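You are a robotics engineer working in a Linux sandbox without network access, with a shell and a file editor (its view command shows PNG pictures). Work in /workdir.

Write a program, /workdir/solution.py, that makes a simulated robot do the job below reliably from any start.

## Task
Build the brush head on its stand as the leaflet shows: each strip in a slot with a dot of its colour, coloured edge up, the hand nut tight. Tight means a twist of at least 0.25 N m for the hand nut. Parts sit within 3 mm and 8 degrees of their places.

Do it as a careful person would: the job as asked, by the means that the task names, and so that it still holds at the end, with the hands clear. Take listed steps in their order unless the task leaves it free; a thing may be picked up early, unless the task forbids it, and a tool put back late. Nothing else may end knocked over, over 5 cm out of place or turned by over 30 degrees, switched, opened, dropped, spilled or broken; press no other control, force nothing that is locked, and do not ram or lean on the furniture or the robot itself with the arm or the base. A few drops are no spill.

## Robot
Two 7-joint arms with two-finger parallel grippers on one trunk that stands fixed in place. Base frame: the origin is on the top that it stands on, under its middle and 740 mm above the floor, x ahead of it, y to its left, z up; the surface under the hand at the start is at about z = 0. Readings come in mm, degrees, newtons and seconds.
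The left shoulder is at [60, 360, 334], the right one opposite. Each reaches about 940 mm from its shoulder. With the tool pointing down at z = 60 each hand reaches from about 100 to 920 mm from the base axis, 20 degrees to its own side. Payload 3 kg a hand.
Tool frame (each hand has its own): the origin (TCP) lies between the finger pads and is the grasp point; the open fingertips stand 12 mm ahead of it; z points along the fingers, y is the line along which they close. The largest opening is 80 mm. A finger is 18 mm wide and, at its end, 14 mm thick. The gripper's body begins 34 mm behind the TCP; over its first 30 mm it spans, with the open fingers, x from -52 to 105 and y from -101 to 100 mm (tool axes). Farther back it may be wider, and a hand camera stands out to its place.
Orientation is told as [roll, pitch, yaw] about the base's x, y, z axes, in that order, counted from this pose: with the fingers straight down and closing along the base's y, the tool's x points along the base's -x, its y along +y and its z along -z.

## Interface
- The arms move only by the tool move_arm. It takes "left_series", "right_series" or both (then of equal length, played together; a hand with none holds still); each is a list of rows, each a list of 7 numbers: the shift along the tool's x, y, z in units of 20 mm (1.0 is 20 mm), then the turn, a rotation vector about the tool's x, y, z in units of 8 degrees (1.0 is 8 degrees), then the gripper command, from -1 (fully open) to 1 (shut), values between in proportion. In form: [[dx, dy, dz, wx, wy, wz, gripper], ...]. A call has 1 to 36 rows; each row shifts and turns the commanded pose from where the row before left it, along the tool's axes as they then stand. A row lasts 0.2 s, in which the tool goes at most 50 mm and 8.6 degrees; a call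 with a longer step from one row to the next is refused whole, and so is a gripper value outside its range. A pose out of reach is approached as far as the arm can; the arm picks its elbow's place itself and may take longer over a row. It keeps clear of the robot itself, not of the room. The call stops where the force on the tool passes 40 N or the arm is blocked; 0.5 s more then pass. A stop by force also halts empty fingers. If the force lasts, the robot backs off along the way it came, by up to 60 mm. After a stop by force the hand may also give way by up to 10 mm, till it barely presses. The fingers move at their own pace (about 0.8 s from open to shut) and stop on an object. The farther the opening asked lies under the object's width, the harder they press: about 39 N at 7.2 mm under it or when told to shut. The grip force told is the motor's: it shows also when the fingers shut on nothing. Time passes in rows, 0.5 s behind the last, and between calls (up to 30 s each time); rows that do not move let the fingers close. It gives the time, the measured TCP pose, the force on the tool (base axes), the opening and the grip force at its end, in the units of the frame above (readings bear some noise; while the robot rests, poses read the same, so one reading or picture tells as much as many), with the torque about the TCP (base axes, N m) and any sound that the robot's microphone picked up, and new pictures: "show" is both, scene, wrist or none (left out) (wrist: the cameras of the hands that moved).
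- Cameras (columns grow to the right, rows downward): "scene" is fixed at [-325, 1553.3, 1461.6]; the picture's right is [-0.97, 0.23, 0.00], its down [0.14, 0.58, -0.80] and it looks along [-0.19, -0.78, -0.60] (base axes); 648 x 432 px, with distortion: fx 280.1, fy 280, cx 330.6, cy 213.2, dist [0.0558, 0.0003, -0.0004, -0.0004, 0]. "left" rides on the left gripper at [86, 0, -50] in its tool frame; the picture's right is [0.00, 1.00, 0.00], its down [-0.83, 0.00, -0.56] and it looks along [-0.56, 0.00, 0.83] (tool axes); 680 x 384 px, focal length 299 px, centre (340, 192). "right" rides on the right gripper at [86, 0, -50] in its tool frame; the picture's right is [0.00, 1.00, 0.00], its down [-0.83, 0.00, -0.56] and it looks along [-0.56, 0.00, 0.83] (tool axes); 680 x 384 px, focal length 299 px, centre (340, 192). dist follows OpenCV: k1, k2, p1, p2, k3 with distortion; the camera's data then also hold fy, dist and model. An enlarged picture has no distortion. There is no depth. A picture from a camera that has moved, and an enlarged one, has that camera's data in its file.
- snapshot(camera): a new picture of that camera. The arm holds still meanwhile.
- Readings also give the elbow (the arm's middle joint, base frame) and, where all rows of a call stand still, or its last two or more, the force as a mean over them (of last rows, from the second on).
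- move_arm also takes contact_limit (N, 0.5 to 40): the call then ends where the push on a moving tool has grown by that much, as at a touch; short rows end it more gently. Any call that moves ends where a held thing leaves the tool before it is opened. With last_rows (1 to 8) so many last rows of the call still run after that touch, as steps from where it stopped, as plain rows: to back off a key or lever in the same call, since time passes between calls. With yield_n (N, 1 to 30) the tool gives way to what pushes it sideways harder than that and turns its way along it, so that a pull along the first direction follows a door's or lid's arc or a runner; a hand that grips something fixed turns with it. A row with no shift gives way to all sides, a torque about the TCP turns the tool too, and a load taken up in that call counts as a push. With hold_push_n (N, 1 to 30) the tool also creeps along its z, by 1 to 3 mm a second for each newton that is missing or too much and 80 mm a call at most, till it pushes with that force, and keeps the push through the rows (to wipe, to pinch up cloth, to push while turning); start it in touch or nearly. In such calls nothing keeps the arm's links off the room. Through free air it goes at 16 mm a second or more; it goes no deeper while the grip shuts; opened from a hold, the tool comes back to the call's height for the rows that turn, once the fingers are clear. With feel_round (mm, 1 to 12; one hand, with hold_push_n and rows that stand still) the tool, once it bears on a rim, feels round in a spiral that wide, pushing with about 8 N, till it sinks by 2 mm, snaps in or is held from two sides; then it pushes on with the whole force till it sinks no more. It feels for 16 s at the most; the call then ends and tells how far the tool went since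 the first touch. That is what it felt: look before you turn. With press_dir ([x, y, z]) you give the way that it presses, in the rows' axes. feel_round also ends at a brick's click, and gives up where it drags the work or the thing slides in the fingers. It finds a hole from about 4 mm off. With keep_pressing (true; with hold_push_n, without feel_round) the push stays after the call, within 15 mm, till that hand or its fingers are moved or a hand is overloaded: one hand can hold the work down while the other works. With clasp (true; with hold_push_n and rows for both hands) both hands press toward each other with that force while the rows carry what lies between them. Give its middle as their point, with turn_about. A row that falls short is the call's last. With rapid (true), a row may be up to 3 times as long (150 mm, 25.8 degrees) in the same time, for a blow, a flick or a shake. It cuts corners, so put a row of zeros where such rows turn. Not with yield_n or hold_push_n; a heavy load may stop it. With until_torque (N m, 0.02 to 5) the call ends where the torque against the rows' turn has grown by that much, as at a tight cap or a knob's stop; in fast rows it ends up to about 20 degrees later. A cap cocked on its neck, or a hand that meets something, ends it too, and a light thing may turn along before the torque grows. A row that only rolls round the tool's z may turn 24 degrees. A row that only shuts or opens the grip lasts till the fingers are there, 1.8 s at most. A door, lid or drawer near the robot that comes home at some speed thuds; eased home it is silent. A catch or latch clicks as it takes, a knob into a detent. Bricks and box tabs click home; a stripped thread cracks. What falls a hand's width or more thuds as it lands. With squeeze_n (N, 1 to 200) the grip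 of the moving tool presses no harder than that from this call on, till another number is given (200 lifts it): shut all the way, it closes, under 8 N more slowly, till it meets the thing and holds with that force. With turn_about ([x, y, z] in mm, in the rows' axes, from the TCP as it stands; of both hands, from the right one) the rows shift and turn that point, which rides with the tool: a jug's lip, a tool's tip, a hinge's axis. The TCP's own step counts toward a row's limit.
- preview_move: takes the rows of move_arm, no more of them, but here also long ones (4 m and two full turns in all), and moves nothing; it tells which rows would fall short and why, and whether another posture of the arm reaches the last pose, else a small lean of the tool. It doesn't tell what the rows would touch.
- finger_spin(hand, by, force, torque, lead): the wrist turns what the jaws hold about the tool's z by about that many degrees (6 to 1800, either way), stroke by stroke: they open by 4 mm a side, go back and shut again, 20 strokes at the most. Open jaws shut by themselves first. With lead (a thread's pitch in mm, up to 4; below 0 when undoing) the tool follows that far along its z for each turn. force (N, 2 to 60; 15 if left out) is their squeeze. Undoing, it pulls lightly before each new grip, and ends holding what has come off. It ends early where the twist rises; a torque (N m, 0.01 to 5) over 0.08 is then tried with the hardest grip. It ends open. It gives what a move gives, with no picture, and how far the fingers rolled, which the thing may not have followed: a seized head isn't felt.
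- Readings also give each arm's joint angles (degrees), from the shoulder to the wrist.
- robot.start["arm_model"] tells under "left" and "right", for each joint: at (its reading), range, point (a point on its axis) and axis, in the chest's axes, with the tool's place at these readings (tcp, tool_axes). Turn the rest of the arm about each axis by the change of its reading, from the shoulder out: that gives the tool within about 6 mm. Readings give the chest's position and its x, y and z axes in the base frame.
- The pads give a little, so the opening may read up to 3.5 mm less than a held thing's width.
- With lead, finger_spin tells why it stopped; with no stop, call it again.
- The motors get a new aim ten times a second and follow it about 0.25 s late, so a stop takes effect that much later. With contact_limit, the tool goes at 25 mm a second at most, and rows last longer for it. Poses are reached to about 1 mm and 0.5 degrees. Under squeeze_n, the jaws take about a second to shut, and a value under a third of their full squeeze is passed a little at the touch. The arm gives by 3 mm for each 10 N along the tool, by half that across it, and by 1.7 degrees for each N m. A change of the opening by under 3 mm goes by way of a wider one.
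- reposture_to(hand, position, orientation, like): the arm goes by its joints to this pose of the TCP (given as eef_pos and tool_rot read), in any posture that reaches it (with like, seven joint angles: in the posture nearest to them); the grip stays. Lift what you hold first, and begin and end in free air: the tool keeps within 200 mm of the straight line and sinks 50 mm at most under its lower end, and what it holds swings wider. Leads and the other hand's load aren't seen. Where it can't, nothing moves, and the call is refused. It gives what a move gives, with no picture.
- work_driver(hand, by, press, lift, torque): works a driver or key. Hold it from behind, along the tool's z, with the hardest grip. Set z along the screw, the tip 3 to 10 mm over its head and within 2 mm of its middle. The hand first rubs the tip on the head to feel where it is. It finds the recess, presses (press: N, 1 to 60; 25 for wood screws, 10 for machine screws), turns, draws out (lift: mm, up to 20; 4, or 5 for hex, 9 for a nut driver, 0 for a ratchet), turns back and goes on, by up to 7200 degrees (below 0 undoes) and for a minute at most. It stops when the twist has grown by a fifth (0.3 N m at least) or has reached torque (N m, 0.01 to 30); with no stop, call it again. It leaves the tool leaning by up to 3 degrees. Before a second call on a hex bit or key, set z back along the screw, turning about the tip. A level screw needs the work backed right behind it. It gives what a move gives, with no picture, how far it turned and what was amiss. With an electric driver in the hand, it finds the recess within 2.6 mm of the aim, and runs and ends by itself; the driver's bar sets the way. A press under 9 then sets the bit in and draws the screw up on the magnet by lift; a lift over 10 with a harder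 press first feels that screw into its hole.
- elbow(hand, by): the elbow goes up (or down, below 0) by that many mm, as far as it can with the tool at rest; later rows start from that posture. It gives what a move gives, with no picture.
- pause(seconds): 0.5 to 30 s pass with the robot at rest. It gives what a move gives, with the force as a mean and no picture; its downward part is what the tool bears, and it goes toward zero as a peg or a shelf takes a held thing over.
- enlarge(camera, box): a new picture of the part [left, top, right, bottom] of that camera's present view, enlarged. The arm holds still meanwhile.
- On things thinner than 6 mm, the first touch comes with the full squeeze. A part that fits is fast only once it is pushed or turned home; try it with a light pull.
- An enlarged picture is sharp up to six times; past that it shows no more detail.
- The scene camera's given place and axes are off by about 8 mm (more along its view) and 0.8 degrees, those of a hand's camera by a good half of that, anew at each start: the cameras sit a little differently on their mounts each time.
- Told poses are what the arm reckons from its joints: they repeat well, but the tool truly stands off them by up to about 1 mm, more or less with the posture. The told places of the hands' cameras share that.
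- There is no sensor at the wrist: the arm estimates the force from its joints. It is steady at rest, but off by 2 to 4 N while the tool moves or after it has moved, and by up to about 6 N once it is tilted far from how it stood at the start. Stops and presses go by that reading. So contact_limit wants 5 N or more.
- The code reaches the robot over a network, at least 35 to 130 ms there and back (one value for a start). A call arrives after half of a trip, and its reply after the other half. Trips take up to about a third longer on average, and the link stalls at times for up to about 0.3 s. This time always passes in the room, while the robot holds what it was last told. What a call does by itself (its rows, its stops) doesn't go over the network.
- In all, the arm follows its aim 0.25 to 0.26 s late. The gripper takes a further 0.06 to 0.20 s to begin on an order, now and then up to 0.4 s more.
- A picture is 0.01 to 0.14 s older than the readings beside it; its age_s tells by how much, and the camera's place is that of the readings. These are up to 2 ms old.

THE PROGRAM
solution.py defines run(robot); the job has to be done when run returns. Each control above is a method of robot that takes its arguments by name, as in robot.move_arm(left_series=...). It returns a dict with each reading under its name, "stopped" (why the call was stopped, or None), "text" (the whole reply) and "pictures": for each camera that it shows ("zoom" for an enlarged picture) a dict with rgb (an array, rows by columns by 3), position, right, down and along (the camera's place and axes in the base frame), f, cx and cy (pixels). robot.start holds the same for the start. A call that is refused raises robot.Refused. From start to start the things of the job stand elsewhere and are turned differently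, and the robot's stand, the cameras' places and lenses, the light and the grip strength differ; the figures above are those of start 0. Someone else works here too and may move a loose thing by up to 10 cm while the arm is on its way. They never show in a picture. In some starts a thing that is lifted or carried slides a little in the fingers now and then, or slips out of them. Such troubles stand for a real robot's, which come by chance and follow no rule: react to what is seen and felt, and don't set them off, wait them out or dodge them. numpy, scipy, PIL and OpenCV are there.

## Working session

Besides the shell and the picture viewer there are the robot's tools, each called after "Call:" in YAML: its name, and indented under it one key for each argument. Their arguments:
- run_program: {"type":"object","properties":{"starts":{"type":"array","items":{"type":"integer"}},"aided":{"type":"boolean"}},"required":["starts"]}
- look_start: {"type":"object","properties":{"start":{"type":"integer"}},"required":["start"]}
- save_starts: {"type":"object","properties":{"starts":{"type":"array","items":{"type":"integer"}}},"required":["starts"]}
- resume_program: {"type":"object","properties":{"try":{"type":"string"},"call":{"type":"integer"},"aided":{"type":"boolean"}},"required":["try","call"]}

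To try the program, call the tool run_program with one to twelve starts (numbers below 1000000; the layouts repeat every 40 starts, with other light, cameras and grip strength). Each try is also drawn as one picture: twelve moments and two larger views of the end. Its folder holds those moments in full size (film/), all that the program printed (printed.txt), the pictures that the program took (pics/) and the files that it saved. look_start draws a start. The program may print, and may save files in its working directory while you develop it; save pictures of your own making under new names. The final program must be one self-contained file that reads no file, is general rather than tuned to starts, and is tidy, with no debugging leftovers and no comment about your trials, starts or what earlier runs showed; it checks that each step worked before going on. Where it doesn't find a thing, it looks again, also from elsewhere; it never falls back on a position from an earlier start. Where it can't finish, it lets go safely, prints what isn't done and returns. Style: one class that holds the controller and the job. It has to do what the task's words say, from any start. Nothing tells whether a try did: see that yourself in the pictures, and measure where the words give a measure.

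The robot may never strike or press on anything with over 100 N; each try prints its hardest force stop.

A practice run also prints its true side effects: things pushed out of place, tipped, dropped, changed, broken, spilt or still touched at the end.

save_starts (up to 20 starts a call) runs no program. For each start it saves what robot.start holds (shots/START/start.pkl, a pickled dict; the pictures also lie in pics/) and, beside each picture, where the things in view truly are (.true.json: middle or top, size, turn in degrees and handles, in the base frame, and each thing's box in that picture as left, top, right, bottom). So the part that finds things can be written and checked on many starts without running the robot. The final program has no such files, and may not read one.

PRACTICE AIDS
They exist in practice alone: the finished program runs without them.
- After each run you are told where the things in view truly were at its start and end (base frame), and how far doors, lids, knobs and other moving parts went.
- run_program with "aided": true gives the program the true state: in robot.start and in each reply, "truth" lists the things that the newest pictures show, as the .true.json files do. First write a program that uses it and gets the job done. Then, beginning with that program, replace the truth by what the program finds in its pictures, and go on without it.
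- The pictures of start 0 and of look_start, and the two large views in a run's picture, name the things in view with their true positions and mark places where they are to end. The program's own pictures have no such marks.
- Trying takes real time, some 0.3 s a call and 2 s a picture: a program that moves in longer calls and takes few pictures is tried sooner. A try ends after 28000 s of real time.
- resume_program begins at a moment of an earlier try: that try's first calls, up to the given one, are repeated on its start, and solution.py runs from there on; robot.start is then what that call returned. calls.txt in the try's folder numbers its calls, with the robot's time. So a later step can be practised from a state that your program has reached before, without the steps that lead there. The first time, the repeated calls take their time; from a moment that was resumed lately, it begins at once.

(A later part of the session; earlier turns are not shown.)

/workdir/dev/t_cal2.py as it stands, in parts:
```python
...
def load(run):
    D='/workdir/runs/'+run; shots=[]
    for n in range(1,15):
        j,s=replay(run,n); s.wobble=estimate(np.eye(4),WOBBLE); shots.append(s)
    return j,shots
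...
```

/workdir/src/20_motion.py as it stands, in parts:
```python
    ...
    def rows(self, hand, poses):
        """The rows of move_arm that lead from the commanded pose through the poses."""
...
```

```bash
cd /workdir; cat src/20_motion.py
```

```text
    # ------------------------------------------------------------------ kinematics

    def read_arm_model(self, hand):
        model, chest = self.now["arm_model"][hand], np.array(self.now["chest position"])
        axes = unit(np.array(model["axis"]))
        tool = shift(*(np.array(model["tcp"]) + chest))
        tool[:3, :3] = Rotation.from_matrix(np.array(model["tool_axes"]).T).as_matrix()
        low, high = np.array(model["range"]).T
        points = np.array(model["point"]) + chest
        return Record(at=np.array(model["at"]), low=low, high=high, points=points, shoulder=points[0], axes=axes,
                      cross=np.array([np.cross(np.eye(3), axis) for axis in axes]), tool=tool)

    def forward(self, hand, joints):
        """Tool poses, and a point and the direction of each joint's axis, for rows of joint angles."""
        arm = self.arm[hand]
        angles = np.radians(joints - arm.at)[..., None, None]
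        turns = np.eye(3) + np.sin(angles) * arm.cross + (1 - np.cos(angles)) * (arm.cross @ arm.cross)
        link = np.tile(np.eye(4), (len(joints), 1, 1))
        points, axes = [], []
        for i in range(7):
            points.append(link[:, :3, :3] @ arm.points[i] + link[:, :3, 3])
            axes.append(link[:, :3, :3] @ arm.axes[i])
            link[:, :3, :3] = link[:, :3, :3] @ turns[:, i]
            link[:, :3, 3] = points[-1] - link[:, :3, :3] @ arm.points[i]
        return link @ arm.tool, np.stack(points, 1), np.stack(axes, 1)

    def inverse(self, hand, poses, joints, rounds=16):
        """Damped least squares from the given postures; gives the postures and which of them reach their pose."""
        low, high = self.arm[hand].low + 2.5, self.arm[hand].high - [2.5, 2.5, 2.5, 0.8, 2.5, 2.5, 2.5]
        for _ in range(rounds):
            tool, points, axes = self.forward(hand, joints)
            twist = Rotation.from_matrix(poses[:, :3, :3] @ tool[:, :3, :3].transpose(0, 2, 1)).as_rotvec()
            error = np.hstack([(poses[:, :3, 3] - tool[:, :3, 3]) / 300, twist])
            reached = np.linalg.norm(error, axis=1) < 0.002
            if reached.all():
                break
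            jacobian = np.concatenate([np.cross(axes, tool[:, None, :3, 3] - points) / 300, axes], 2)
            weighted = jacobian * np.clip(np.minimum(joints - low, high - joints) / 4, 0.03, 1)[..., None]
            gain = np.linalg.solve(jacobian.transpose(0, 2, 1) @ weighted + 1e-4 * np.eye(6), error[..., None])
            step = np.degrees((weighted @ gain)[..., 0])
            joints = np.clip(joints + step * np.minimum(1, 25 / (np.abs(step).max(1, keepdims=True) + 1e-9)), low, high)
        return joints, reached

    def first_postures(self, hand, poses, swivel):
        """Guesses with the arm pointing at each pose, the elbow swung aside by swivel and the wrist rolled to fit."""
        arm = self.arm[hand]
        wrist = poses[:, :3, 3] - 200 * poses[:, :3, 2] - arm.shoulder
        bearing = np.degrees(np.arctan2(wrist[:, 1], wrist[:, 0])) * np.sign(arm.axes[0, 2])
        far = np.clip((np.hypot(wrist[:, 0], wrist[:, 1]) - 300) / 450, 0, 1)
        joints = np.outer(1 - far, [0, -20, 0, 160, 0, 45, 0]) + np.outer(far, [0, 45, 0, 70, 0, 65, 0])
        joints[:, 0] = bearing + swivel * np.where(joints[:, 1] > 0, 0.7, 0.9)
        joints[:, 2] = -swivel
        tool, _, axes = self.forward(hand, joints)
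        across = np.cross(tool[:, :3, 1], poses[:, :3, 1])
        roll = np.degrees(np.arctan2((across * axes[:, 6]).sum(1), (tool[:, :3, 1] * poses[:, :3, 1]).sum(1)))
        middle = (arm.low[6] + arm.high[6]) / 2
        joints[:, 6] = middle + wrap(roll - middle)
        return np.clip(joints, arm.low + 5, arm.high - 5)

    # ------------------------------------------------------------------ solids and clearance

    @staticmethod
    def solid(pose, half_x, half_y, half_z, radius=0.0):
        """A box about the pose whose upright edges are rounded outward by radius: a cylinder if it has no width."""
        return Record(pose=pose, back=inv(pose), half=np.array([half_x, half_y, half_z]), radius=radius)

    @staticmethod
    def gap(points, solids):
        """Signed distance from each point to the nearest solid."""
        nearest = np.full(points.shape[:-1], 1e3, np.float32)
        for solid in solids:
            local = points @ solid.back[:3, :3].T.astype(np.float32) + solid.back[:3, 3].astype(np.float32)
            x, y, z = np.moveaxis(np.abs(local) - solid.half.astype(np.float32), -1, 0)
            side = np.hypot(np.maximum(x, 0), np.maximum(y, 0)) + np.minimum(np.maximum(x, y), 0) - solid.radius
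            nearest = np.minimum(nearest, np.hypot(np.maximum(side, 0), np.maximum(z, 0))
                                 + np.minimum(np.maximum(side, z), 0))
        return nearest

    def part_solids(self, kind, pose):
        if kind in COLOURS:
            return [self.solid(pose, *STRIP / 2)]
        if kind == "stand":
            return [self.solid(pose @ shift(z=COLLAR / 2), 0, 0, COLLAR / 2, 22),
                    self.solid(pose @ shift(z=SHOULDER / 2), 6, 6, SHOULDER / 2),
                    self.solid(pose @ shift(z=TIP / 2), 0, 0, TIP / 2, 5)]
        return [self.solid(pose, 0, 0, ROUND[kind][1] / 2, ROUND[kind][0])]

    def rack_pose(self, colour, index):
        """Where a strip stands in its rack on the kit board."""
        return self.board @ shift(44 * index - 22, 160 if colour == "red" else -160, BOARD_TOP + STRIP[2] / 2) @ turn(Z, -90)

    def ground(self):
        """The bench, the kit board and the stand's plate."""
        bench = self.solid(shift(300, 0, -50), 1000, 2000, 50)
        return [bench] if self.board is None else [bench, self.solid(self.board, 130, 290, BOARD_TOP), self.plate()]

    def on_bench(self, point):
        """Whether a place lies safely on this job's part of the bench."""
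        ahead, aside, _ = (inv(self.board) @ shift(*point))[:3, 3]
        return point[0] > 60 and ahead < 250 and abs(aside) < 295

    def plate(self):
        return self.solid(self.stand.pose @ shift(z=PLATE / 2), 65, 65, PLATE / 2)

    def racks(self):
        return [self.solid(self.rack_pose(colour, i) @ shift(z=-STRIP[2] / 2), 32, 11.3, 12) for colour in COLOURS for i in range(4)]

    def post(self):
        return self.solid(self.board @ shift(-90, 45), 0, 0, POST_TOP, 9)

    def leaflet_solid(self):
        """The leaning leaflet; as long as it isn't found, a wall where it could stand."""
        if self.leaflet is None:
            return self.solid(self.board @ shift(155) @ turn(Y, 27) @ shift(150, 0, 148), 150, 300, 152)
        return self.solid(self.leaflet @ turn(Y, 27) @ shift(150, 0, 148), 150, 222, 152)

    def fixtures(self):
        """The racks, the washer's post, the leaflet, the wall and the things of the neighbouring job."""
        if self.board is None:
            return [self.solid(shift(700), 250, 2000, 270), self.solid(shift(300), 200, 2000, 160),
                    self.solid(shift(1185), 500, 2000, 2000)]
        return self.racks() + [
            self.solid(self.board @ shift(895), 500, 2000, 2000),
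            self.leaflet_solid(), self.solid(self.board @ shift(-90, 45, BOARD_TOP), 20, 20, 2), self.post(),
            self.solid(self.board @ shift(-25, -620), 102, 297, 19),
            self.solid(self.board @ shift(130, -615), 16, 302, 63),
            self.solid(self.board @ shift(300, -900), 150, 300, 280)]

    def things(self, without=()):
        """The solids of the spindle and of all known parts."""
        parts = [part for part in [self.stand] + self.loose + self.built
                 if part is not None and part is not self.held and not any(part is other for other in without)]
        return [solid for part in parts for solid in self.part_solids(part.kind, part.pose)]

    def column(self, hand):
        """The room that has to be left round the foot and the column of an arm."""
        foot = shift(*self.arm[hand].shoulder[:2])
        return [self.solid(foot @ shift(-25), 25, 0, 104, 101.5), self.solid(foot @ shift(-25), 25, 0, 152, 95),
                self.solid(foot, 0, 0, 400, 66)]

    def trunk(self):
        return [self.solid(shift(-60), 0, 0, 1100, 64), self.solid(shift(-60), 0, 0, 40, 85)]

    def body(self):
        """The robot's fixed parts."""
        return self.trunk() + self.column("left") + self.column("right")

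    @staticmethod
    def box_points(low, high, spacing):
        """Points on the faces of a box."""
        axes = [np.linspace(a, b, int(np.ceil((b - a) / spacing)) + 1) for a, b in zip(low, high)]
        grid = np.stack(np.meshgrid(*axes), -1).reshape(-1, 3)
        return grid[(np.isclose(grid, low) | np.isclose(grid, high)).any(1)]

    def finger_points(self, opening):
        finger = np.vstack([self.box_points((-9, 0, -6), (9, 14, 12), 5),
                            self.box_points((-10, 9, -16), (10, 20, -14), 7),
                            self.box_points((-11, 14, -34), (11, 26, -22), 8)]) + Y * opening / 2
        return np.vstack([finger, finger * [1, -1, 1]])

    def palm_points(self):
        return np.vstack([self.box_points((-21, -100, -34), (21, 100, -34), 9),
                          self.box_points((-28, -103, -100), (28, 103, -48), 20),
                          self.box_points((-54, -18, -86), (-31, 18, -48), 10),
                          self.box_points((68, -16, -86), (107, 16, -49), 12),
                          self.box_points((30, -6, -100), (68, 6, -72), 14)])

    def surface_points(self, solid, margin=0.0):
        """Points on the surface of a box or a cylinder, or so far outside it."""
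        half = solid.half + [solid.radius, solid.radius, 0] + margin
        points = self.box_points(-half, half, 8)
        if solid.radius:
            points[:, :2] /= np.maximum(1, np.hypot(points[:, 0], points[:, 1]) / half[0])[:, None]
        return apply(solid.pose, points)

    def part_points(self, kind, pose):
        return self.surface_points(self.part_solids(kind, pose)[0])

    def link_gap(self, hand, joints):
        """How far the links of the arm stay from the room, the trunk, its own column and the other arm."""
        tool, points, _ = self.forward(hand, joints)
        elbow, wrist = points[:, 3:4], points[:, 4:5]
        housing = apply(tool, np.outer([-150, -225], Z))
        links = np.hstack([elbow + (wrist - elbow) * np.linspace(0, 1, 7)[:, None], housing, (wrist + housing[:, 1:]) / 2])
        others = self.fixtures() + self.things() + self.trunk() + self.column(self.other(hand))
        shoulder = self.arm[self.other(hand)].shoulder
        palm = np.abs(apply(tool, np.outer(np.linspace(-70, 70, 5), Y) - 70 * Z) - shoulder)
        return np.min([self.gap(links, others).min(1) - 58,
                       self.gap(links[:, 2:], self.column(hand)).min(1) - 52,
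                       np.linalg.norm(np.hstack([links[:, :7], points[:, 6:]]) - shoulder, axis=2).min(1) - 198,
                       np.linalg.norm(np.maximum(palm - 62 * Y, 0), axis=2).min(1) - 130], 0)

    def hand_cost(self, poses, opening, target=None, leeway=0.0):
        """The cost of tool poses by how close the hand comes to things; infinite where it could touch."""
        shape = poses.shape[:-2]
        poses = poses.reshape(-1, 4, 4).astype(np.float32)
        fingers = apply(poses, self.finger_points(opening).astype(np.float32))
        palm = apply(poses, self.palm_points().astype(np.float32))
        centres = poses[:, :3, 3]

        def least(points, solids, reach):
            return self.gap(points, [s for s in solids if self.gap(centres, [s]).min() < reach]).min(1)

        margins = [(least(fingers, self.ground(), 80), 1.2, 1.5),
                   (least(fingers, self.fixtures() + self.things([target]), 90) + leeway, 1.5, 6.0),
                   (least(palm, self.fixtures() + self.things() + self.ground(), 170) + leeway, 2.0, 8.0),
                   (least(np.hstack([palm, fingers[:, ::3]]), self.body(), 170) + leeway, 0.0, 15.0)]
        cost = sum(np.where(gap < need, np.inf, 12 * np.clip((wish - gap) / wish, 0, 1) ** 2) for gap, need, wish in margins)
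        return cost.reshape(shape)

    def setback_cost(self, hand, paths):
        """The cost of paths that pass near poses where this hand has failed; infinite where it has failed twice."""
        around, near, same = np.zeros((3, len(paths)))
        for pose in (pose for who, pose in self.setbacks if who == hand):
            offsets = inv(pose) @ paths
            apart, likeness = np.linalg.norm(offsets[..., :3, 3], axis=-1), np.trace(offsets, axis1=-2, axis2=-1)
            around += apart[:, 0] < 60
            near += ((apart < 20) & (likeness > 3.88)).any(1)
            same += ((apart < 5) & (likeness > 3.98)).any(1)
        return np.where(same < 2, 8 * around + 20 * near, np.inf)

    def arm_cost(self, hand, paths):
        """The cost of the best posture that follows each path, and that posture at the path's first pose."""
        arm = self.arm[hand]
        best, first = np.full(len(paths), np.inf), np.zeros((len(paths), 7))
        for swivel in (0, 30, -30, 60, -60):
            rows = np.flatnonzero(best > 8 + 0.3 * max(abs(swivel) - 30, 0))
            if not len(rows):
                break
            joints = self.first_postures(hand, paths[rows, -1], swivel)
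            cost = np.zeros(len(rows))
            for k in reversed(range(paths.shape[1])):
                joints, reached = self.inverse(hand, paths[rows, k], joints)
                slack = np.minimum(joints - arm.low, arm.high - joints)
                slack[:, 3] = np.minimum(slack[:, 3], joints[:, 3] - 32)
                room = self.link_gap(hand, joints)
                here = (12 * (np.clip(1 - slack / 16, 0, None) ** 2).sum(1) + 10 * np.clip(1 - room / 25, 0, 1)
                        + 0.05 * np.abs(joints[:, 4]))
                cost = np.maximum(cost, np.where(reached & (room > 0), here, np.inf))
            cost += 0.1 * abs(swivel)
            better = cost < best[rows]
            best[rows[better]], first[rows[better]] = cost[better], joints[better]
        return best + self.setback_cost(hand, paths), first

    def plan(self, hand, paths, costs, opening, target=None, enough=4):
        """The cheapest ways to follow one of the paths (rows of tool poses), best first."""
        paths, costs, ways = np.asarray(paths), np.asarray(costs, float), []
        order = np.argsort(costs, kind="stable")
        for begin in range(0, len(order), 150):
            rows = order[begin:begin + 150]
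            if len(ways) >= enough and ways[enough // 2].cost <= costs[rows[0]] + 2:
                break
            near = self.hand_cost(paths[rows, -1], opening, target)
            rows, near = rows[np.isfinite(near)], near[np.isfinite(near)]
            if len(rows):
                arm, joints = self.arm_cost(hand, paths[rows])
                ways += [Record(hand=hand, index=row, path=paths[row], joints=joints[i], cost=costs[row] + near[i] + arm[i],
                                checked=False) for i, row in enumerate(rows) if np.isfinite(arm[i])]
            ways.sort(key=lambda way: way.cost)
            ways = self.with_free_course(ways, opening, target, enough)
        return ways[:enough]

    def with_free_course(self, ways, opening, target, enough):
        """Drops the leading ways on which the hand would touch something before their last pose."""
        kept = []
        for i, way in enumerate(ways):
            if len(kept) == enough:
                return kept + ways[i:]
            if not way.checked:
                course = [pose for a, b in zip(way.path, way.path[1:]) for pose in self.between(a, b, 14)[:-1]]
                way.checked = not course or np.isfinite(self.hand_cost(np.array(course), opening, target)).all()
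            if way.checked:
                kept.append(way)
        return kept

    @staticmethod
    def between(start, end, step):
        """Poses along the straight way from start to end, without the start."""
        twist = Rotation.from_matrix(start[:3, :3].T @ end[:3, :3]).as_rotvec(degrees=True)
        move = end[:3, 3] - start[:3, 3]
        count = int(np.ceil(max(np.linalg.norm(move) / step, np.linalg.norm(twist) / 8, 0.5)))
        return [shift(*move * k / count) @ start @ turn(twist, k / count) for k in range(1, count + 1)]

    # ------------------------------------------------------------------ motion

    @staticmethod
    def other(hand):
        return HANDS[1 - HANDS.index(hand)]

    def tcp(self, hand):
        pose = shift(*self.now[hand + "_eef_pos"])
        pose[:3, :3] = Rotation.from_euler("xyz", self.now[hand + "_tool_rot"], degrees=True).as_matrix()
        return pose @ DOWN

    def joints(self, hand):
        return np.array(self.now[hand + "_joint angles"], float)

    def rows(self, hand, poses):
        """The rows of move_arm that lead from the commanded pose through the poses."""
        rows, last = [], self.aim[hand]
        for pose in poses:
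            step = inv(last) @ pose
            twist = Rotation.from_matrix(step[:3, :3]).as_rotvec(degrees=True)
            rows.append([float(value) for value in (*step[:3, 3] / 20, *twist / 8, 1 - self.jaw[hand] / 40)])
            last = pose
        return rows

    def move(self, hand, target, step=35.0, **options):
        """Moves the tool straight to the target; tells whether it got there without a stop."""
        self.parked.discard(hand)
        poses = self.between(self.aim[hand], target, step)
        for begin in range(0, len(poses), 36):
            batch, start = poses[begin:begin + 36], self.aim[hand]
            self.now = self.robot.move_arm(**{hand + "_series": self.rows(hand, batch)}, **options)
            here, stop = self.tcp(hand), self.now["stopped"]
            if stop and "on the row's line" in stop:
                way = batch[-1][:3, 3] - start[:3, 3]
                share = np.clip((here[:3, 3] - start[:3, 3]) @ way / max(way @ way, 1e-9), 0, 1)
                self.aim[hand] = shift(*start[:3, 3] + share * way - batch[-1][:3, 3]) @ batch[int(share * (len(batch) - 1))]
                self.aim[hand][:3, 3] = start[:3, 3] + share * way
                return False
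            if stop or np.linalg.norm(here[:3, 3] - batch[-1][:3, 3]) > 6:
                self.aim[hand] = here
                return False
            self.aim[hand] = batch[-1]
        return True

    def home_in(self, hand, target, step, **options):
        """Like move, but makes up for how far the tool stands off its commanded place."""
        self.aim[hand] = shift(*self.tcp(hand)[:3, 3] - self.aim[hand][:3, 3]) @ self.aim[hand]
        return self.move(hand, target, step, **options)

    def set_jaws(self, hand, opening):
        self.jaw[hand] = float(np.clip(opening, 0, 80))
        self.now = self.robot.move_arm(**{hand + "_series": self.rows(hand, [self.aim[hand]])})

    def spin(self, hand, sense, torque):
        """Spins the nut down (1) or up (-1) its thread till something stops it."""
        for _ in range(6):
            self.now = self.robot.finger_spin(hand=hand, by=1200 * sense, force=15, torque=torque, lead=THREAD_PITCH * sense)
            self.aim[hand], self.jaw[hand] = self.tcp(hand), self.now[hand + "_opening"]
            if self.now["stopped"]:
                break

    def roll(self, hand, angle):
        """Rolls the tool briskly round its own z."""
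        poses = [self.aim[hand] @ turn(Z, angle * k / 4) for k in range(1, 5)]
        self.now = self.robot.move_arm(**{hand + "_series": self.rows(hand, poses)})
        self.aim[hand] = self.tcp(hand) if self.now["stopped"] else poses[-1]

    def twist(self, hand):
        """The twist about the upright that the resting hand bears, as a mean of some readings."""
        return np.mean([self.robot.pause(seconds=0.5)[hand + "_ft_torque"][2] for _ in range(4)])

    def in_reach(self, hand, poses):
        """Asks the robot whether the arm can follow the poses from where it stands."""
        return "fall short" not in self.robot.preview_move(**{hand + "_series": self.rows(hand, poses)})["text"]

    def reposture(self, hand, joints, pose=None):
        pose = self.forward(hand, joints[None])[0][0] if pose is None else pose
        angles = Rotation.from_matrix((pose @ DOWN)[:3, :3]).as_euler("xyz", degrees=True)
        try:
            self.now = self.robot.reposture_to(hand=hand, position=pose[:3, 3].tolist(), orientation=angles.tolist(),
                                               like=joints.tolist())
        except self.robot.Refused:
            return False
        self.parked.discard(hand)
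        arrived = not self.now["stopped"] and np.linalg.norm(self.tcp(hand)[:3, 3] - pose[:3, 3]) < 4
        self.aim[hand] = self.berth[hand] = pose if arrived else self.tcp(hand)
        return arrived

    def sweep_is_free(self, hand, *stations):
        """Whether the arm and its load stay clear of the room while the joints go evenly from one posture to the next."""
        postures = np.vstack([np.linspace(start, end, 20) for start, end in zip(stations, stations[1:])])
        poses, links = self.forward(hand, postures)[0], self.link_gap(hand, postures)
        points = [self.finger_points(self.jaw[hand])[::4], self.palm_points()[::2]]
        if self.held is not None and self.held.hand == hand:
            points.append(self.part_points(self.held.kind, self.held.in_hand))
        gaps = self.gap(apply(poses, np.vstack(points)), self.ground() + self.fixtures() + self.things()).min(1)
        return gaps.min() > min(20.0, gaps[0] - 3, gaps[-1] - 3) and links.min() > min(0.0, links[0], links[-1]) - 3

    def sweep(self, hand, joints, pose):
        """Goes by the joints to a posture, over a raised posture if the direct way is barred."""
        if self.sweep_is_free(hand, self.joints(hand), joints) and self.reposture(hand, joints, pose):
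            return True
        start = self.joints(hand)
        for back, share in product((0, 15, 30), (0.25, 0.5, 0.8)):
            over = (start + joints) / 2
            over[1:6] += share * (PARKED - over)[1:6]
            over[1] -= back
            if self.sweep_is_free(hand, start, over, joints):
                return self.reposture(hand, over) and self.reposture(hand, joints, pose)
        return False

    def swing(self, hand, joints, pose=None):
        """Sweeps to a posture.

        An arm that cannot leave its place first goes back to where it came in, up and off the wall, or to its last posture.
        """
        start, berth = self.joints(hand), self.berth[hand]
        if self.sweep(hand, joints, pose):
            return True
        if np.abs(self.joints(hand) - start).max() > 1 or hand in self.parked:
            return False
        for refuge in (berth, self.drawn_back(berth, berth[2, 3] + 70)):
            course = np.array(self.between(self.aim[hand], refuge, 20)[1:])
            if (len(course) and np.isfinite(self.hand_cost(course, 80)).all() and self.in_reach(hand, [refuge])
                    and self.move(hand, refuge) and self.sweep(hand, joints, pose)):
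                return True
        return (self.held is None and bool(self.trail[hand]) and self.sweep(hand, self.trail[hand].pop(), None)
                and self.sweep(hand, joints, pose))

    @staticmethod
    def drawn_back(pose, height):
        """The pose moved well off the wall, and up to the height."""
        return shift(min(470 - pose[0, 3], 0), 0, max(height - pose[2, 3], 0)) @ pose

    def rise(self, hand, height=CARRY_HEIGHT):
        """Lifts the tool to the height, backing out along its fingers if it cannot go straight up."""
        here = self.aim[hand]
        lift = height - here[2, 3]
        if lift < 3:
            return
        ways = [shift(z=lift) @ here, here @ shift(z=lift / min(here[2, 2], -0.5))]
        self.move(hand, next((way for way in ways if self.in_reach(hand, [way])), ways[0]))

    def park(self, hand):
        if hand not in self.parked:
            self.rise(hand)
            if not any(self.swing(hand, PARKED) for _ in range(5)):
                raise RuntimeError(f"the {hand} arm cannot get out of the way")
            self.parked.add(hand)
            self.trail[hand] = []

    def enter(self, way):
        """Brings the arm to the first pose of a planned way; tells whether it can follow the rest."""
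        self.park(self.other(way.hand))
        self.rise(way.hand, min(CARRY_HEIGHT, way.path[0][2, 3]))
        before = self.joints(way.hand)
        if not self.swing(way.hand, way.joints, way.path[0]):
            if "left the tool" not in (self.now["stopped"] or ""):
                self.setbacks.append((way.hand, way.path[0]))
            return False
        self.trail[way.hand].append(before)
        if len(way.path) > 1 and not self.in_reach(way.hand, way.path[1:]):
            self.setbacks += [(way.hand, way.path[-1])] * 2
            return False
        return True
```

```bash
cd /workdir; sed -n 1,420p src/70_job.py
```

```text
    # ------------------------------------------------------------------ the job

    def find_kit(self):
        """Finds the stand and the board roughly; gives the pictures taken."""
        for hand in HANDS:
            self.move(hand, self.drawn_back(self.aim[hand], 350))
        shots, best = [], (0.0, None)
        for hand, x, y in (("right", 290, -30), ("left", 290, 380), ("right", 330, -400), ("left", 330, 700), ("left", 420, 150)):
            if len(shots) >= 2 and best[0] > 0.5:
                break
            for shot in self.wide_look([hand], (x, y, 0), 480):
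                shots.append(shot)
                best = max(best, self.spot_kit(shot), key=lambda entry: entry[0])
        if best[0] < 0.2:
            raise RuntimeError("found no stand")
        self.stand = estimate(best[1], (20, 20, 0.2, 0.05, 0.05, 6), "stand")
        self.board = best[1] @ shift(-25, 0, -BOARD_TOP)
        self.leaflet = self.spot_leaflet(shots)
        return shots

    def calibrate(self, shots):
        """Looks at the kit from all sides, which gives its pose and how the cameras sit; tells whether all fits."""
        for hand, side in zip(HANDS, (1, -1)):
            for x, y, distance, slant, yaw in ((-70, 190, 400, 0, 0), (-20, 70, 290, 25, 0), (-20, 70, 290, 0, 75),
                                               (-20, 70, 290, 0, -75), (-20, 70, 290, 15, 170), (-90, 0, 380, 0, 0)):
                shots += self.wide_look([hand], apply(self.stand.pose, np.array([[x, side * y, 0]]))[0], distance, slant, -side * yaw)
        for lens in self.lens.values():
            lens.pose = lens.prior
        cameras = list(self.lens.values()) + [shot.wobble for shot in shots]
        for _ in range(2):
            matches = [self.coarse_match(shot, self.stand) for shot in shots]
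            for _ in range(3):
                self.adjust(matches, [self.stand] + list(self.lens.values()))
        self.fit(shots, [self.stand], (6, 4, 2), cameras)
        self.board = self.stand.pose @ shift(-25, 0, -BOARD_TOP)
        strips = [estimate(self.rack_pose(colour, i), (3, 2, 0.3, 0.7, 0.3, 1), colour) for colour in COLOURS for i in range(4)]
        self.loose = list(strips)
        self.fit(shots, [self.stand] + strips, (2, 1, 0.7), cameras)
        self.board = shift(*self.stand.pose[:2, 3]) @ turn(Z, yaw_of(self.stand.pose)) @ shift(-25)
        self.loose = [strip for strip in strips if strip.share > 0.45]
        return self.stand.share > 0.6

    def survey(self):
        """Finds the kit and all its parts."""
        shots = self.find_kit()
        if not self.calibrate(shots):
            shots = self.find_kit()
            if not self.calibrate(shots):
                raise RuntimeError("could not measure the stand")
        self.leaflet = self.spot_leaflet(shots)
        self.builders = [hand for hand in HANDS if self.plan_mount(hand, "ring", DOWN)]
        if not self.builders:
            raise RuntimeError("no arm reaches the stand")
        self.examine("washer", self.post().pose[:3, 3] + (POST_TOP + 2) * Z)
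        for kind in ("hub", "flange", "nut", "ring", "washer"):
            self.look_for(kind, shots, STEPS.count(kind), [])
        for kind in NAMES:
            if len(self.loose_parts(kind)) < STEPS.count(kind):
                self.search(kind, STEPS.count(kind), self.stand.pose[:3, 3])

    def finished_head(self):
        """The parts of the head as they will stand when it is built."""
        built, self.built = self.built, []
        for kind in STEPS:
            self.built.append(estimate(self.seats(kind)[0], np.ones(6), kind))
        built, self.built = self.built, built
        return built

    def stays_in_reach(self, part):
        """Whether the part could still be fetched with the whole head in the way."""
        built, self.built = self.built, self.finished_head()
        ways = self.plan_fetch(part)
        self.built = built
        return bool(ways)

    def clear_the_way(self):
        """Moves the parts for the last steps that the growing head would shut in."""
        for kind in STEPS[-4:]:
            for _ in range(3):
                parts = self.loose_parts(kind)
                if len(parts) < STEPS.count(kind) or any(self.stays_in_reach(part) for part in parts):
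                    break
                self.shift_part(parts[0])

    def look_at_stand(self, hand):
        """Measures the stand and the hub on it from where the hand is; looks round for it if it has moved."""
        before = self.stand.pose
        tip = before[:3, 3] + TIP * Z
        shots = [self.close_shot(hand, tip - 95 * Z, 75), self.close_shot(hand, tip - 18 * Z, 26)]
        self.stand.prior = self.stand.pose = shift(*before[:2, 3], BOARD_TOP) @ turn(Z, yaw_of(before))
        self.stand.sigma = np.array([3, 3, 0.6, 0.1, 0.1, 3])
        self.fit(shots, [self.stand], (4, 3, 2, 1.2, 0.8, 0.5))
        if self.stand.share < 0.45:
            shot = self.wide_shot(hand)
            poses = [before @ turn(Z, yaw) for yaw in range(-42, 43, 4)]
            self.stand.prior = self.stand.pose = self.rank_poses(shot, "stand", poses, 110)[0][1]
            self.stand.prior[:3, 3] = self.cast(shot, self.project(shot, self.stand.pose[:3, 3]), before[2, 3])[0]
            self.stand.sigma[:2] = 10
            self.fit([shot], [self.stand], (10, 6, 3, 1.5))
            if self.stand.share < 0.45:
                self.stand.pose = before
                return False
        for part in self.built:
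            part.pose = self.stand.pose @ inv(before) @ part.pose
        return np.linalg.norm(self.stand.pose[:3, 3] - before[:3, 3]) < 8

    def look_at_hub(self, hand):
        """Measures the hub, which has some play on the spindle; tells whether it is where it was."""
        hub = next(part for part in self.built if part.kind == "hub")
        fresh = estimate(hub.pose, (2, 2, 0.3, 0.3, 0.3, 4), "hub")
        fresh.prior = shift(*hub.pose[:2, 3], self.stand.pose[2, 3] + HUB_MIDDLE) @ turn(Z, yaw_of(hub.pose))
        shot = self.close_shot(hand, hub.pose[:3, 3] + ROUND["hub"][1] / 2 * Z, 36)
        self.built = [fresh if part is hub else part for part in self.built]
        self.fit([shot], [fresh], (2, 1.2, 0.7, 0.4))
        if fresh.share > 0.65:
            return True
        fresh.pose = hub.pose
        return False

    def lower_onto(self, seat):
        """Lowers the held part toward its seat by feel; tells whether it went on far enough to be let go."""
        part, hand = self.held, self.held.hand
        kind, base, half = part.kind, self.stand.pose[2, 3], self.drop_of(part.kind, seat)
        _, over, last = self.mount_path(kind, seat, part.in_hand)
        bottom = (last @ part.in_hand)[2, 3] - half

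        def with_bottom_at(height):
            return shift(z=max(height - bottom, 0)) @ last

        if kind in COLOURS:
            entry = seat[2, 3] + half + 1
            inside, enough = entry - 9, entry - 25
        else:
            entry, inside = base + TIP, base + SHOULDER - 6
            enough = {"nut": entry - 3.5, "washer": entry - 8}.get(kind, max(base + SHOULDER - 10, bottom + 3))
        if (self.move(hand, over, 25) and self.move(hand, with_bottom_at(entry + 12), 14)
                and self.home_in(hand, with_bottom_at(entry + 6), 3) and self.home_in(hand, with_bottom_at(entry + 3), 3)
                and self.home_in(hand, with_bottom_at(inside), 1.8, contact_limit=7) and inside > bottom):
            self.move(hand, last, 3.5, contact_limit=12)
        if not self.holds() or (self.tcp(hand) @ part.in_hand)[2, 3] - half < enough:
            return True
        self.move(hand, over, 12)
        return False

    def find_on_stand(self, hand, kind, seat):
        """The part on its seat or stuck somewhere over it, or None if the picture shows neither."""
        shot = self.close_shot(hand, seat[:3, 3] + self.drop_of(kind, seat) * Z, 55)
        spins = {"nut": range(0, 45, 5), "hub": (-4, 0, 4)}.get(kind, [0])
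        pose = self.rank_poses(shot, kind, [seat @ turn(Z, spin) for spin in spins], 0)[0][1]
        part = estimate(pose, (1, 1, 0.5, 1.2, 1.2, 4), kind)
        self.fit([shot], [part], (2, 1.2, 0.7))
        if part.share < 0.8:
            reach = 50 if kind in COLOURS else self.stand.pose[2, 3] + TIP + self.drop_of(kind, seat) - seat[2, 3]
            spins = {"nut": spins, "hub": range(-40, 41, 8)}.get(kind, [0])
            poses = [seat @ shift(z=lift) @ turn(Z, spin) for lift in np.arange(3, reach, 2.0) for spin in spins]
            raised = estimate(self.rank_poses(shot, kind, poses, 1)[0][1], (1, 1, 2, 5, 5, 4), kind)
            self.fit([shot], [raised], (2, 1.2, 0.7))
            part = raised if raised.share > part.share + 0.08 else part
        return part if part.share > 0.55 and part.seen >= 20 else None

    def check_seat(self, hand, kind, seat, fast):
        """Looks whether a part has come down to its seat, and notes it as built or, if not or not fast, as loose."""
        part = self.find_on_stand(hand, kind, seat)
        for yaw in (60, -60):
            if part is None or part.pose[2, 3] > seat[2, 3] + 2:
                viewer = self.go_look([hand], seat[:3, 3], 230, 15, yaw)
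                part = self.find_on_stand(viewer, kind, seat) if viewer else part
        if part is None:
            return False
        if part.pose[2, 3] > seat[2, 3] + 2 or not fast:
            self.loose.append(part)
            return False
        part.pose = part.pose if kind == "hub" else seat
        if kind == "hub":
            part.pose[2, 3] = seat[2, 3]
        self.built.append(part)
        return True

    def go_to_stand(self):
        """Carries the held part to a view of the stand; gives the way on from there, or None."""
        part = self.held
        for _ in range(4):
            ways = self.plan_mount(part.hand, part.kind, part.in_hand) if self.holds() and self.look_in_hand() else []
            if not ways:
                return None
            if self.enter(ways[0]):
                return ways[0]
        return None

    def mount_held(self, kind):
        """Puts the part in the hand on the stand, if it is of this kind; tells whether it sits there."""
        part, hand = self.held, self.held.hand
        way = None
        for nudge in NUDGES:
            way = way or self.go_to_stand()
            if way is None or part.kind != kind:
                break
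            self.move(hand, way.path[0], 25)
            self.settle(hand)
            planned = part.in_hand
            if not (self.holds() and ((kind in COLOURS and self.look_at_hub(hand)) or self.look_at_stand(hand))
                    and self.look_in_hand() and part.kind == kind and part.in_hand[:3, 2] @ planned[:3, 2] > 0.995):
                way = None
                continue
            seat = self.seats(kind)[way.index]
            if self.lower_onto(seat @ shift(*nudge) @ shift(LEAD_IN * (kind in COLOURS))):
                return self.leave_on_stand(part, way, seat)
        if self.holds():
            self.set_down()
        return False

    def grip_nut(self, hand, seat):
        """Takes the seated nut with the hardest grip, the wrist turned back far enough for a quarter turn."""
        arm = self.arm[hand]
        limit = arm.high[6] if arm.axes[6] @ arm.tool[:3, 2] > 0 else arm.low[6]
        back = max(105 - abs(limit - self.joints(hand)[6]), 0)
        grip = shift(*seat[:3, 3] + 5 * Z) @ turn(Z, yaw_of(self.aim[hand] @ DOWN) + back) @ DOWN
        self.set_jaws(hand, 54)
        if self.move(hand, grip, 4):
            self.home_in(hand, grip, 1)
        self.set_jaws(hand, 0)

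    def nut_stands_fast(self, hand):
        """Turns the gripped nut on in small steps; tells whether the twist grew hard or the pads slid round its corners."""
        openings, self.nut_twist = [self.now[hand + "_opening"]], 0.0
        while len(openings) <= 30 and self.nut_twist < HARD and self.move(hand, self.aim[hand] @ turn(Z, 3)):
            openings.append(self.now[hand + "_opening"])
            self.nut_twist = max(self.nut_twist, self.twist(hand))
        return self.nut_twist >= HARD or (openings - np.minimum.accumulate(openings)).max() > 1

    def tighten(self, hand, seat):
        """Spins the nut down and turns it home; tells whether it is tight."""
        self.spin(hand, 1, FIRM)
        if self.jaw[hand] < 45:
            return False
        self.grip_nut(hand, seat)
        # A weak grip passes on more twist in brisk turns than in slow ones.
        for _ in range(4 if self.now[hand + "_gripper_force"] < WEAK_GRIP else 0):
            self.roll(hand, 92)
            self.grip_nut(hand, seat)
        return self.nut_stands_fast(hand)

    def leave_on_stand(self, part, way, seat):
        """Lets go of a part that is on its way down, a nut after tightening it, and checks that it is seated."""
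        hand = part.hand
        fast = part.kind != "nut" or (self.held is not None and self.tighten(hand, seat))
        if self.held is not None:
            self.let_go()
        self.move(hand, shift(z=way.path[1][2, 3] - self.aim[hand][2, 3]) @ self.aim[hand], 15)
        self.move(hand, way.path[0], 25)
        self.settle(hand)
        return self.check_seat(hand, part.kind, seat, fast)

    def choose(self, kind):
        """The loose part of this kind to use next, with the ways to fetch it."""
        parts = self.loose_parts(kind)
        if kind in COLOURS:
            parts.sort(key=lambda part: (part.pose[2, 2] < 0.9, part.pose[0, 3]))
        elif len(parts) > 1:
            parts.sort(key=self.stays_in_reach)
        return parts[0], self.plan_fetch(parts[0])

    def do_step(self, kind):
        """Mounts one part; finds parts again that have moved or fallen."""
        self.last_seen = None
        for _ in range(36):
            needed = STEPS[len(self.built):].count(kind)
            if len(self.loose_parts(kind)) < needed and self.last_seen is not None:
                self.search(kind, needed, self.last_seen)
                self.last_seen = None
            if not self.loose_parts(kind) and not self.search(kind, 1, self.stand.pose[:3, 3]):
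                raise RuntimeError(f"found no {NAMES[kind]}")
            part, ways = self.choose(kind)
            if not ways:
                self.shift_part(part)
            elif self.pick(part, ways[0]) and self.mount_held(kind):
                return
        raise RuntimeError(f"could not mount the {NAMES[kind]}")

    def withdraw(self):
        """Puts down what is still held and takes both hands out of the way."""
        if self.holds():
            self.set_down()
        for hand in HANDS:
            self.park(hand)

    def run(self):
        try:
            self.survey()
            self.clear_the_way()
            for kind in STEPS:
                self.do_step(kind)
        except (RuntimeError, self.robot.Refused) as trouble:
            print(f"Stopped: {trouble}. Not done:", ", ".join(NAMES[kind] for kind in STEPS[len(self.built):]))
        try:
            self.withdraw()
        except (RuntimeError, self.robot.Refused) as trouble:
            print(f"The hands are not clear: {trouble}")
        if len(self.built) == len(STEPS):
            print(f"The brush head is built; its nut stands fast at a twist of {self.nut_twist:.2f} N m.")


def run(robot):
    BrushHeadJob(robot).run()
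```

```bash
cd /workdir; ls runs | head -150 | tr '\n' ' '; echo; cat /tmp/p6.py; cat dev/x_probe4.py; python3 -c "
import pickle
r=pickle.load(open('/tmp/rows.pkl','rb'))
print(type(r),len(r))
for x in r[:3]: print(x)
"
```

```text
002_start1 004_start0 005_start0 006_start0 007_start0 008_start0 009_start0 010_start0 011_start0 012_start0 013_start0 014_start0 014_start22 014_start39 015_start12 015_start14 015_start16 015_start18 015_start2 015_start23 015_start26 015_start27 015_start28 015_start35 015_start4 015_start5 016_start0 016_start14 016_start16 016_start5 017_start0 018_start1 018_start14 018_start16 018_start2 018_start4 018_start5 019_start35 020_start0 020_start1 020_start13 020_start18 020_start23 020_start3 020_start32 020_start35 020_start38 020_start39 020_start4 020_start9 021_start18 021_start35 022_start1 022_start10 022_start11 022_start15 022_start18 022_start23 022_start35 022_start38 022_start39 022_start6 022_start7 022_start8 023_start11 023_start17 023_start19 023_start20 023_start21 023_start24 023_start25 023_start29 023_start30 023_start31 023_start33 023_start34 024_start11 024_start19 024_start24 024_start29 024_start30 024_start33 024_start36 024_start37 024_start46 024_start51 024_start63 024_start79 025_start63 025_start64 025_start80 025_start81 025_start82 025_start83 025_start84 025_start85 025_start86 025_start87 025_start88 025_start89 026_start121 026_start123 026_start124 026_start127 026_start128 026_start139 026_start150 026_start156 027_start156 028_start156 029_start139 030_start139 031_start139 032_start1010 032_start1012 032_start1013 032_start1014 032_start1015 032_start1016 032_start1017 032_start1018 032_start1019 032_start1020 032_start1021 032_start1022 033_start121 034_start156 035_start121 036_start156 037_start156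 038_start156 
def probe(s, hand, regrip, steps, yaws, tq, truth, **_):
    def st():
        y = truth(); g = lambda n: y[n]['yaw'] if n in y else np.nan
        return np.array([g('hand nut'), g('thick washer'), g('slotted hub'), g('dressing stand')], float), int(y['hand nut']['centre'][2]), y['hand nut']['tilt']
    sign = 1 if hand == 'left' else -1
    end = -195 if hand == 'left' else 105
    xy = s.tcp(hand)[:2, 3].copy(); xy = np.array(CENTRE)
    def room(): return (s.joints(hand)[6] - end) * sign
    def roll(a):
        n = int(np.ceil(abs(a) / 23 + 1e-6)); poses = [s.aim[hand] @ turn(Z, a * (k + 1) / n) for k in range(n)]
        s.now = s.robot.move_arm(**{hand + '_series': s.rows(hand, poses)}); s.aim[hand] = poses[-1]
        assert not s.now['stopped'], s.now['stopped']
    def grip(want, z):
        s.set_jaws(hand, 50); roll(room() - want)
        h = yaw_of(s.aim[hand]); y = st()[0][0]
        pose = turn(Z, h + wrap(y + 8 - h, 45) + 180) @ DOWN; pose[:3, 3] = *xy, z + 7.5
        s.move(hand, pose, 5); s.set_jaws(hand, 0)
    S = Record(tot=0.0, last=0.0)
    def note(a):
        y = st()[0][0]; S.tot += a + wrap(S.last - y - a); S.last = y
    def z(): return 160.46 - S.tot / 240
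    def down():
        S.tot, S.last = 0.0, st()[0][0]; print('caught', st(), s.tcp(hand)[:3, 3], end=' ')
        while S.tot < 1985:
            a = min(255, 1990 - S.tot); grip(270, z() - 0.5); roll(a); note(a)
        grip(275, z() - 0.5); y0 = st()[0]
        for i in range(14):
            s.move(hand, s.aim[hand] @ turn(Z, 20)); t = tq(3); b = S.tot; note(20); print('%d:%.2f' % (S.tot, t), end=' ')
            if S.tot - b < 15 or t > 0.42: break
        print(st(), 'drag', wrap(st()[0] - y0)[1:])
    def up():
        while S.tot > 40:
            a = min(255, S.tot - 30); grip(15, z() + 0.5); roll(-a); note(-a)
        s.spin(hand, -1, 1.0); s.set_jaws(hand, 0); assert 'come off' in str(s.reason), s.reason
        assert s.move(hand, shift(z=4) @ s.aim[hand], 2, contact_limit=10)
    spin0 = s.spin
    def spin(*a): spin0(*a); s.reason = s.now['stopped']
    s.spin = spin
    def catch(dx, dy):
        p = s.aim[hand].copy(); p[:2, 3] = xy + (dx, dy); s.move(hand, p, 2)
        s.move(hand, shift(z=-22) @ s.aim[hand], 1.8, contact_limit=7); print('\ncatch', dx, dy, end=' ')
    s.jaw[hand] = 0; S.tot = 0
    for off in OFFS:
        up(); catch(*off); down()
CENTRE = (364.8, 95.5); OFFS = ((0, 0), (0, 0), (0.9, 0), (0, -0.9), (-0.9, 0))
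def run(robot):
    s = BrushHeadJob.__new__(BrushHeadJob); s.robot = robot; s.now = robot.start; s.parked = set()
    hand = min(HANDS, key=lambda h: s.now[h + '_eef_pos'][2])
    s.aim = {h: s.tcp(h) for h in HANDS}; s.jaw = {h: s.now[h + '_opening'] for h in HANDS}
    def truth(): return {t['name']: t for t in robot.snapshot(camera=hand)['truth']}
    def yaws():
        y = truth(); return [int(y[n]['yaw']) if n in y else None for n in ('hand nut', 'thick washer', 'spacer ring', 'slotted hub', 'dressing stand')]
    def tq(n=6): return np.mean([robot.pause(seconds=0.5)[hand + '_ft_torque'][2] for _ in range(n)])
    home = yaw_of(s.tcp(hand)); xy = s.tcp(hand)[:2, 3]
    def regrip(off=0):
        s.set_jaws(hand, 52); y = yaws()
        pose = turn(Z, home + wrap(y[0] - home, 45) + off + 180) @ DOWN; pose[:3, 3] = *xy, 158
        s.move(hand, pose, 5); s.set_jaws(hand, 0)
        return y
    def steps(seq, n=6, **k):
        y0 = yaw_of(s.tcp(hand)); n0 = yaws()[0]; out = []; w = s.now[hand + '_opening']
        for a in seq:
            s.move(hand, s.aim[hand] @ turn(Z, a), **k); first = s.now[hand + '_ft_torque'][2]; stop = '!' * bool(s.now['stopped'])
            out.append('%.1f%s:%.0f:%.2f:%.1f' % (-wrap(yaw_of(s.tcp(hand)) - y0), stop, -wrap(yaws()[0] - n0), tq(n), s.now[hand + '_opening']))
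        print('w%.1f' % w, ' '.join(out), yaws())
    probe(**locals())
<class 'list'> 49
(151.0, '020_0', '  140 t0 (+1,+0) 50   154 t0 (-1,+0) 62    90 t0 (+0,+1) 91  -146 t0 (-1,+0) 20   -66 t0 (+0,+0) 32   155 t0 (+0,+0) 42')
(151.0, '020_1', '               -  -135 t0 (+0,+0) 62    90 t0 (+0,+0) 91   -72 t0 (+1,+0) 20    99 t0 (+0,+1) 32    99 t0 (+0,+0) 42')
(151.0, '020_13', ' -134 t0 (+0,-1) 50    74 t0 (+0,+0) 62  -179 t0 (+0,+0) 91     9 t0 (+0,+0) 20    37 t0 (+1,+0) 32   145 t0 (+1,+0) 42')
```

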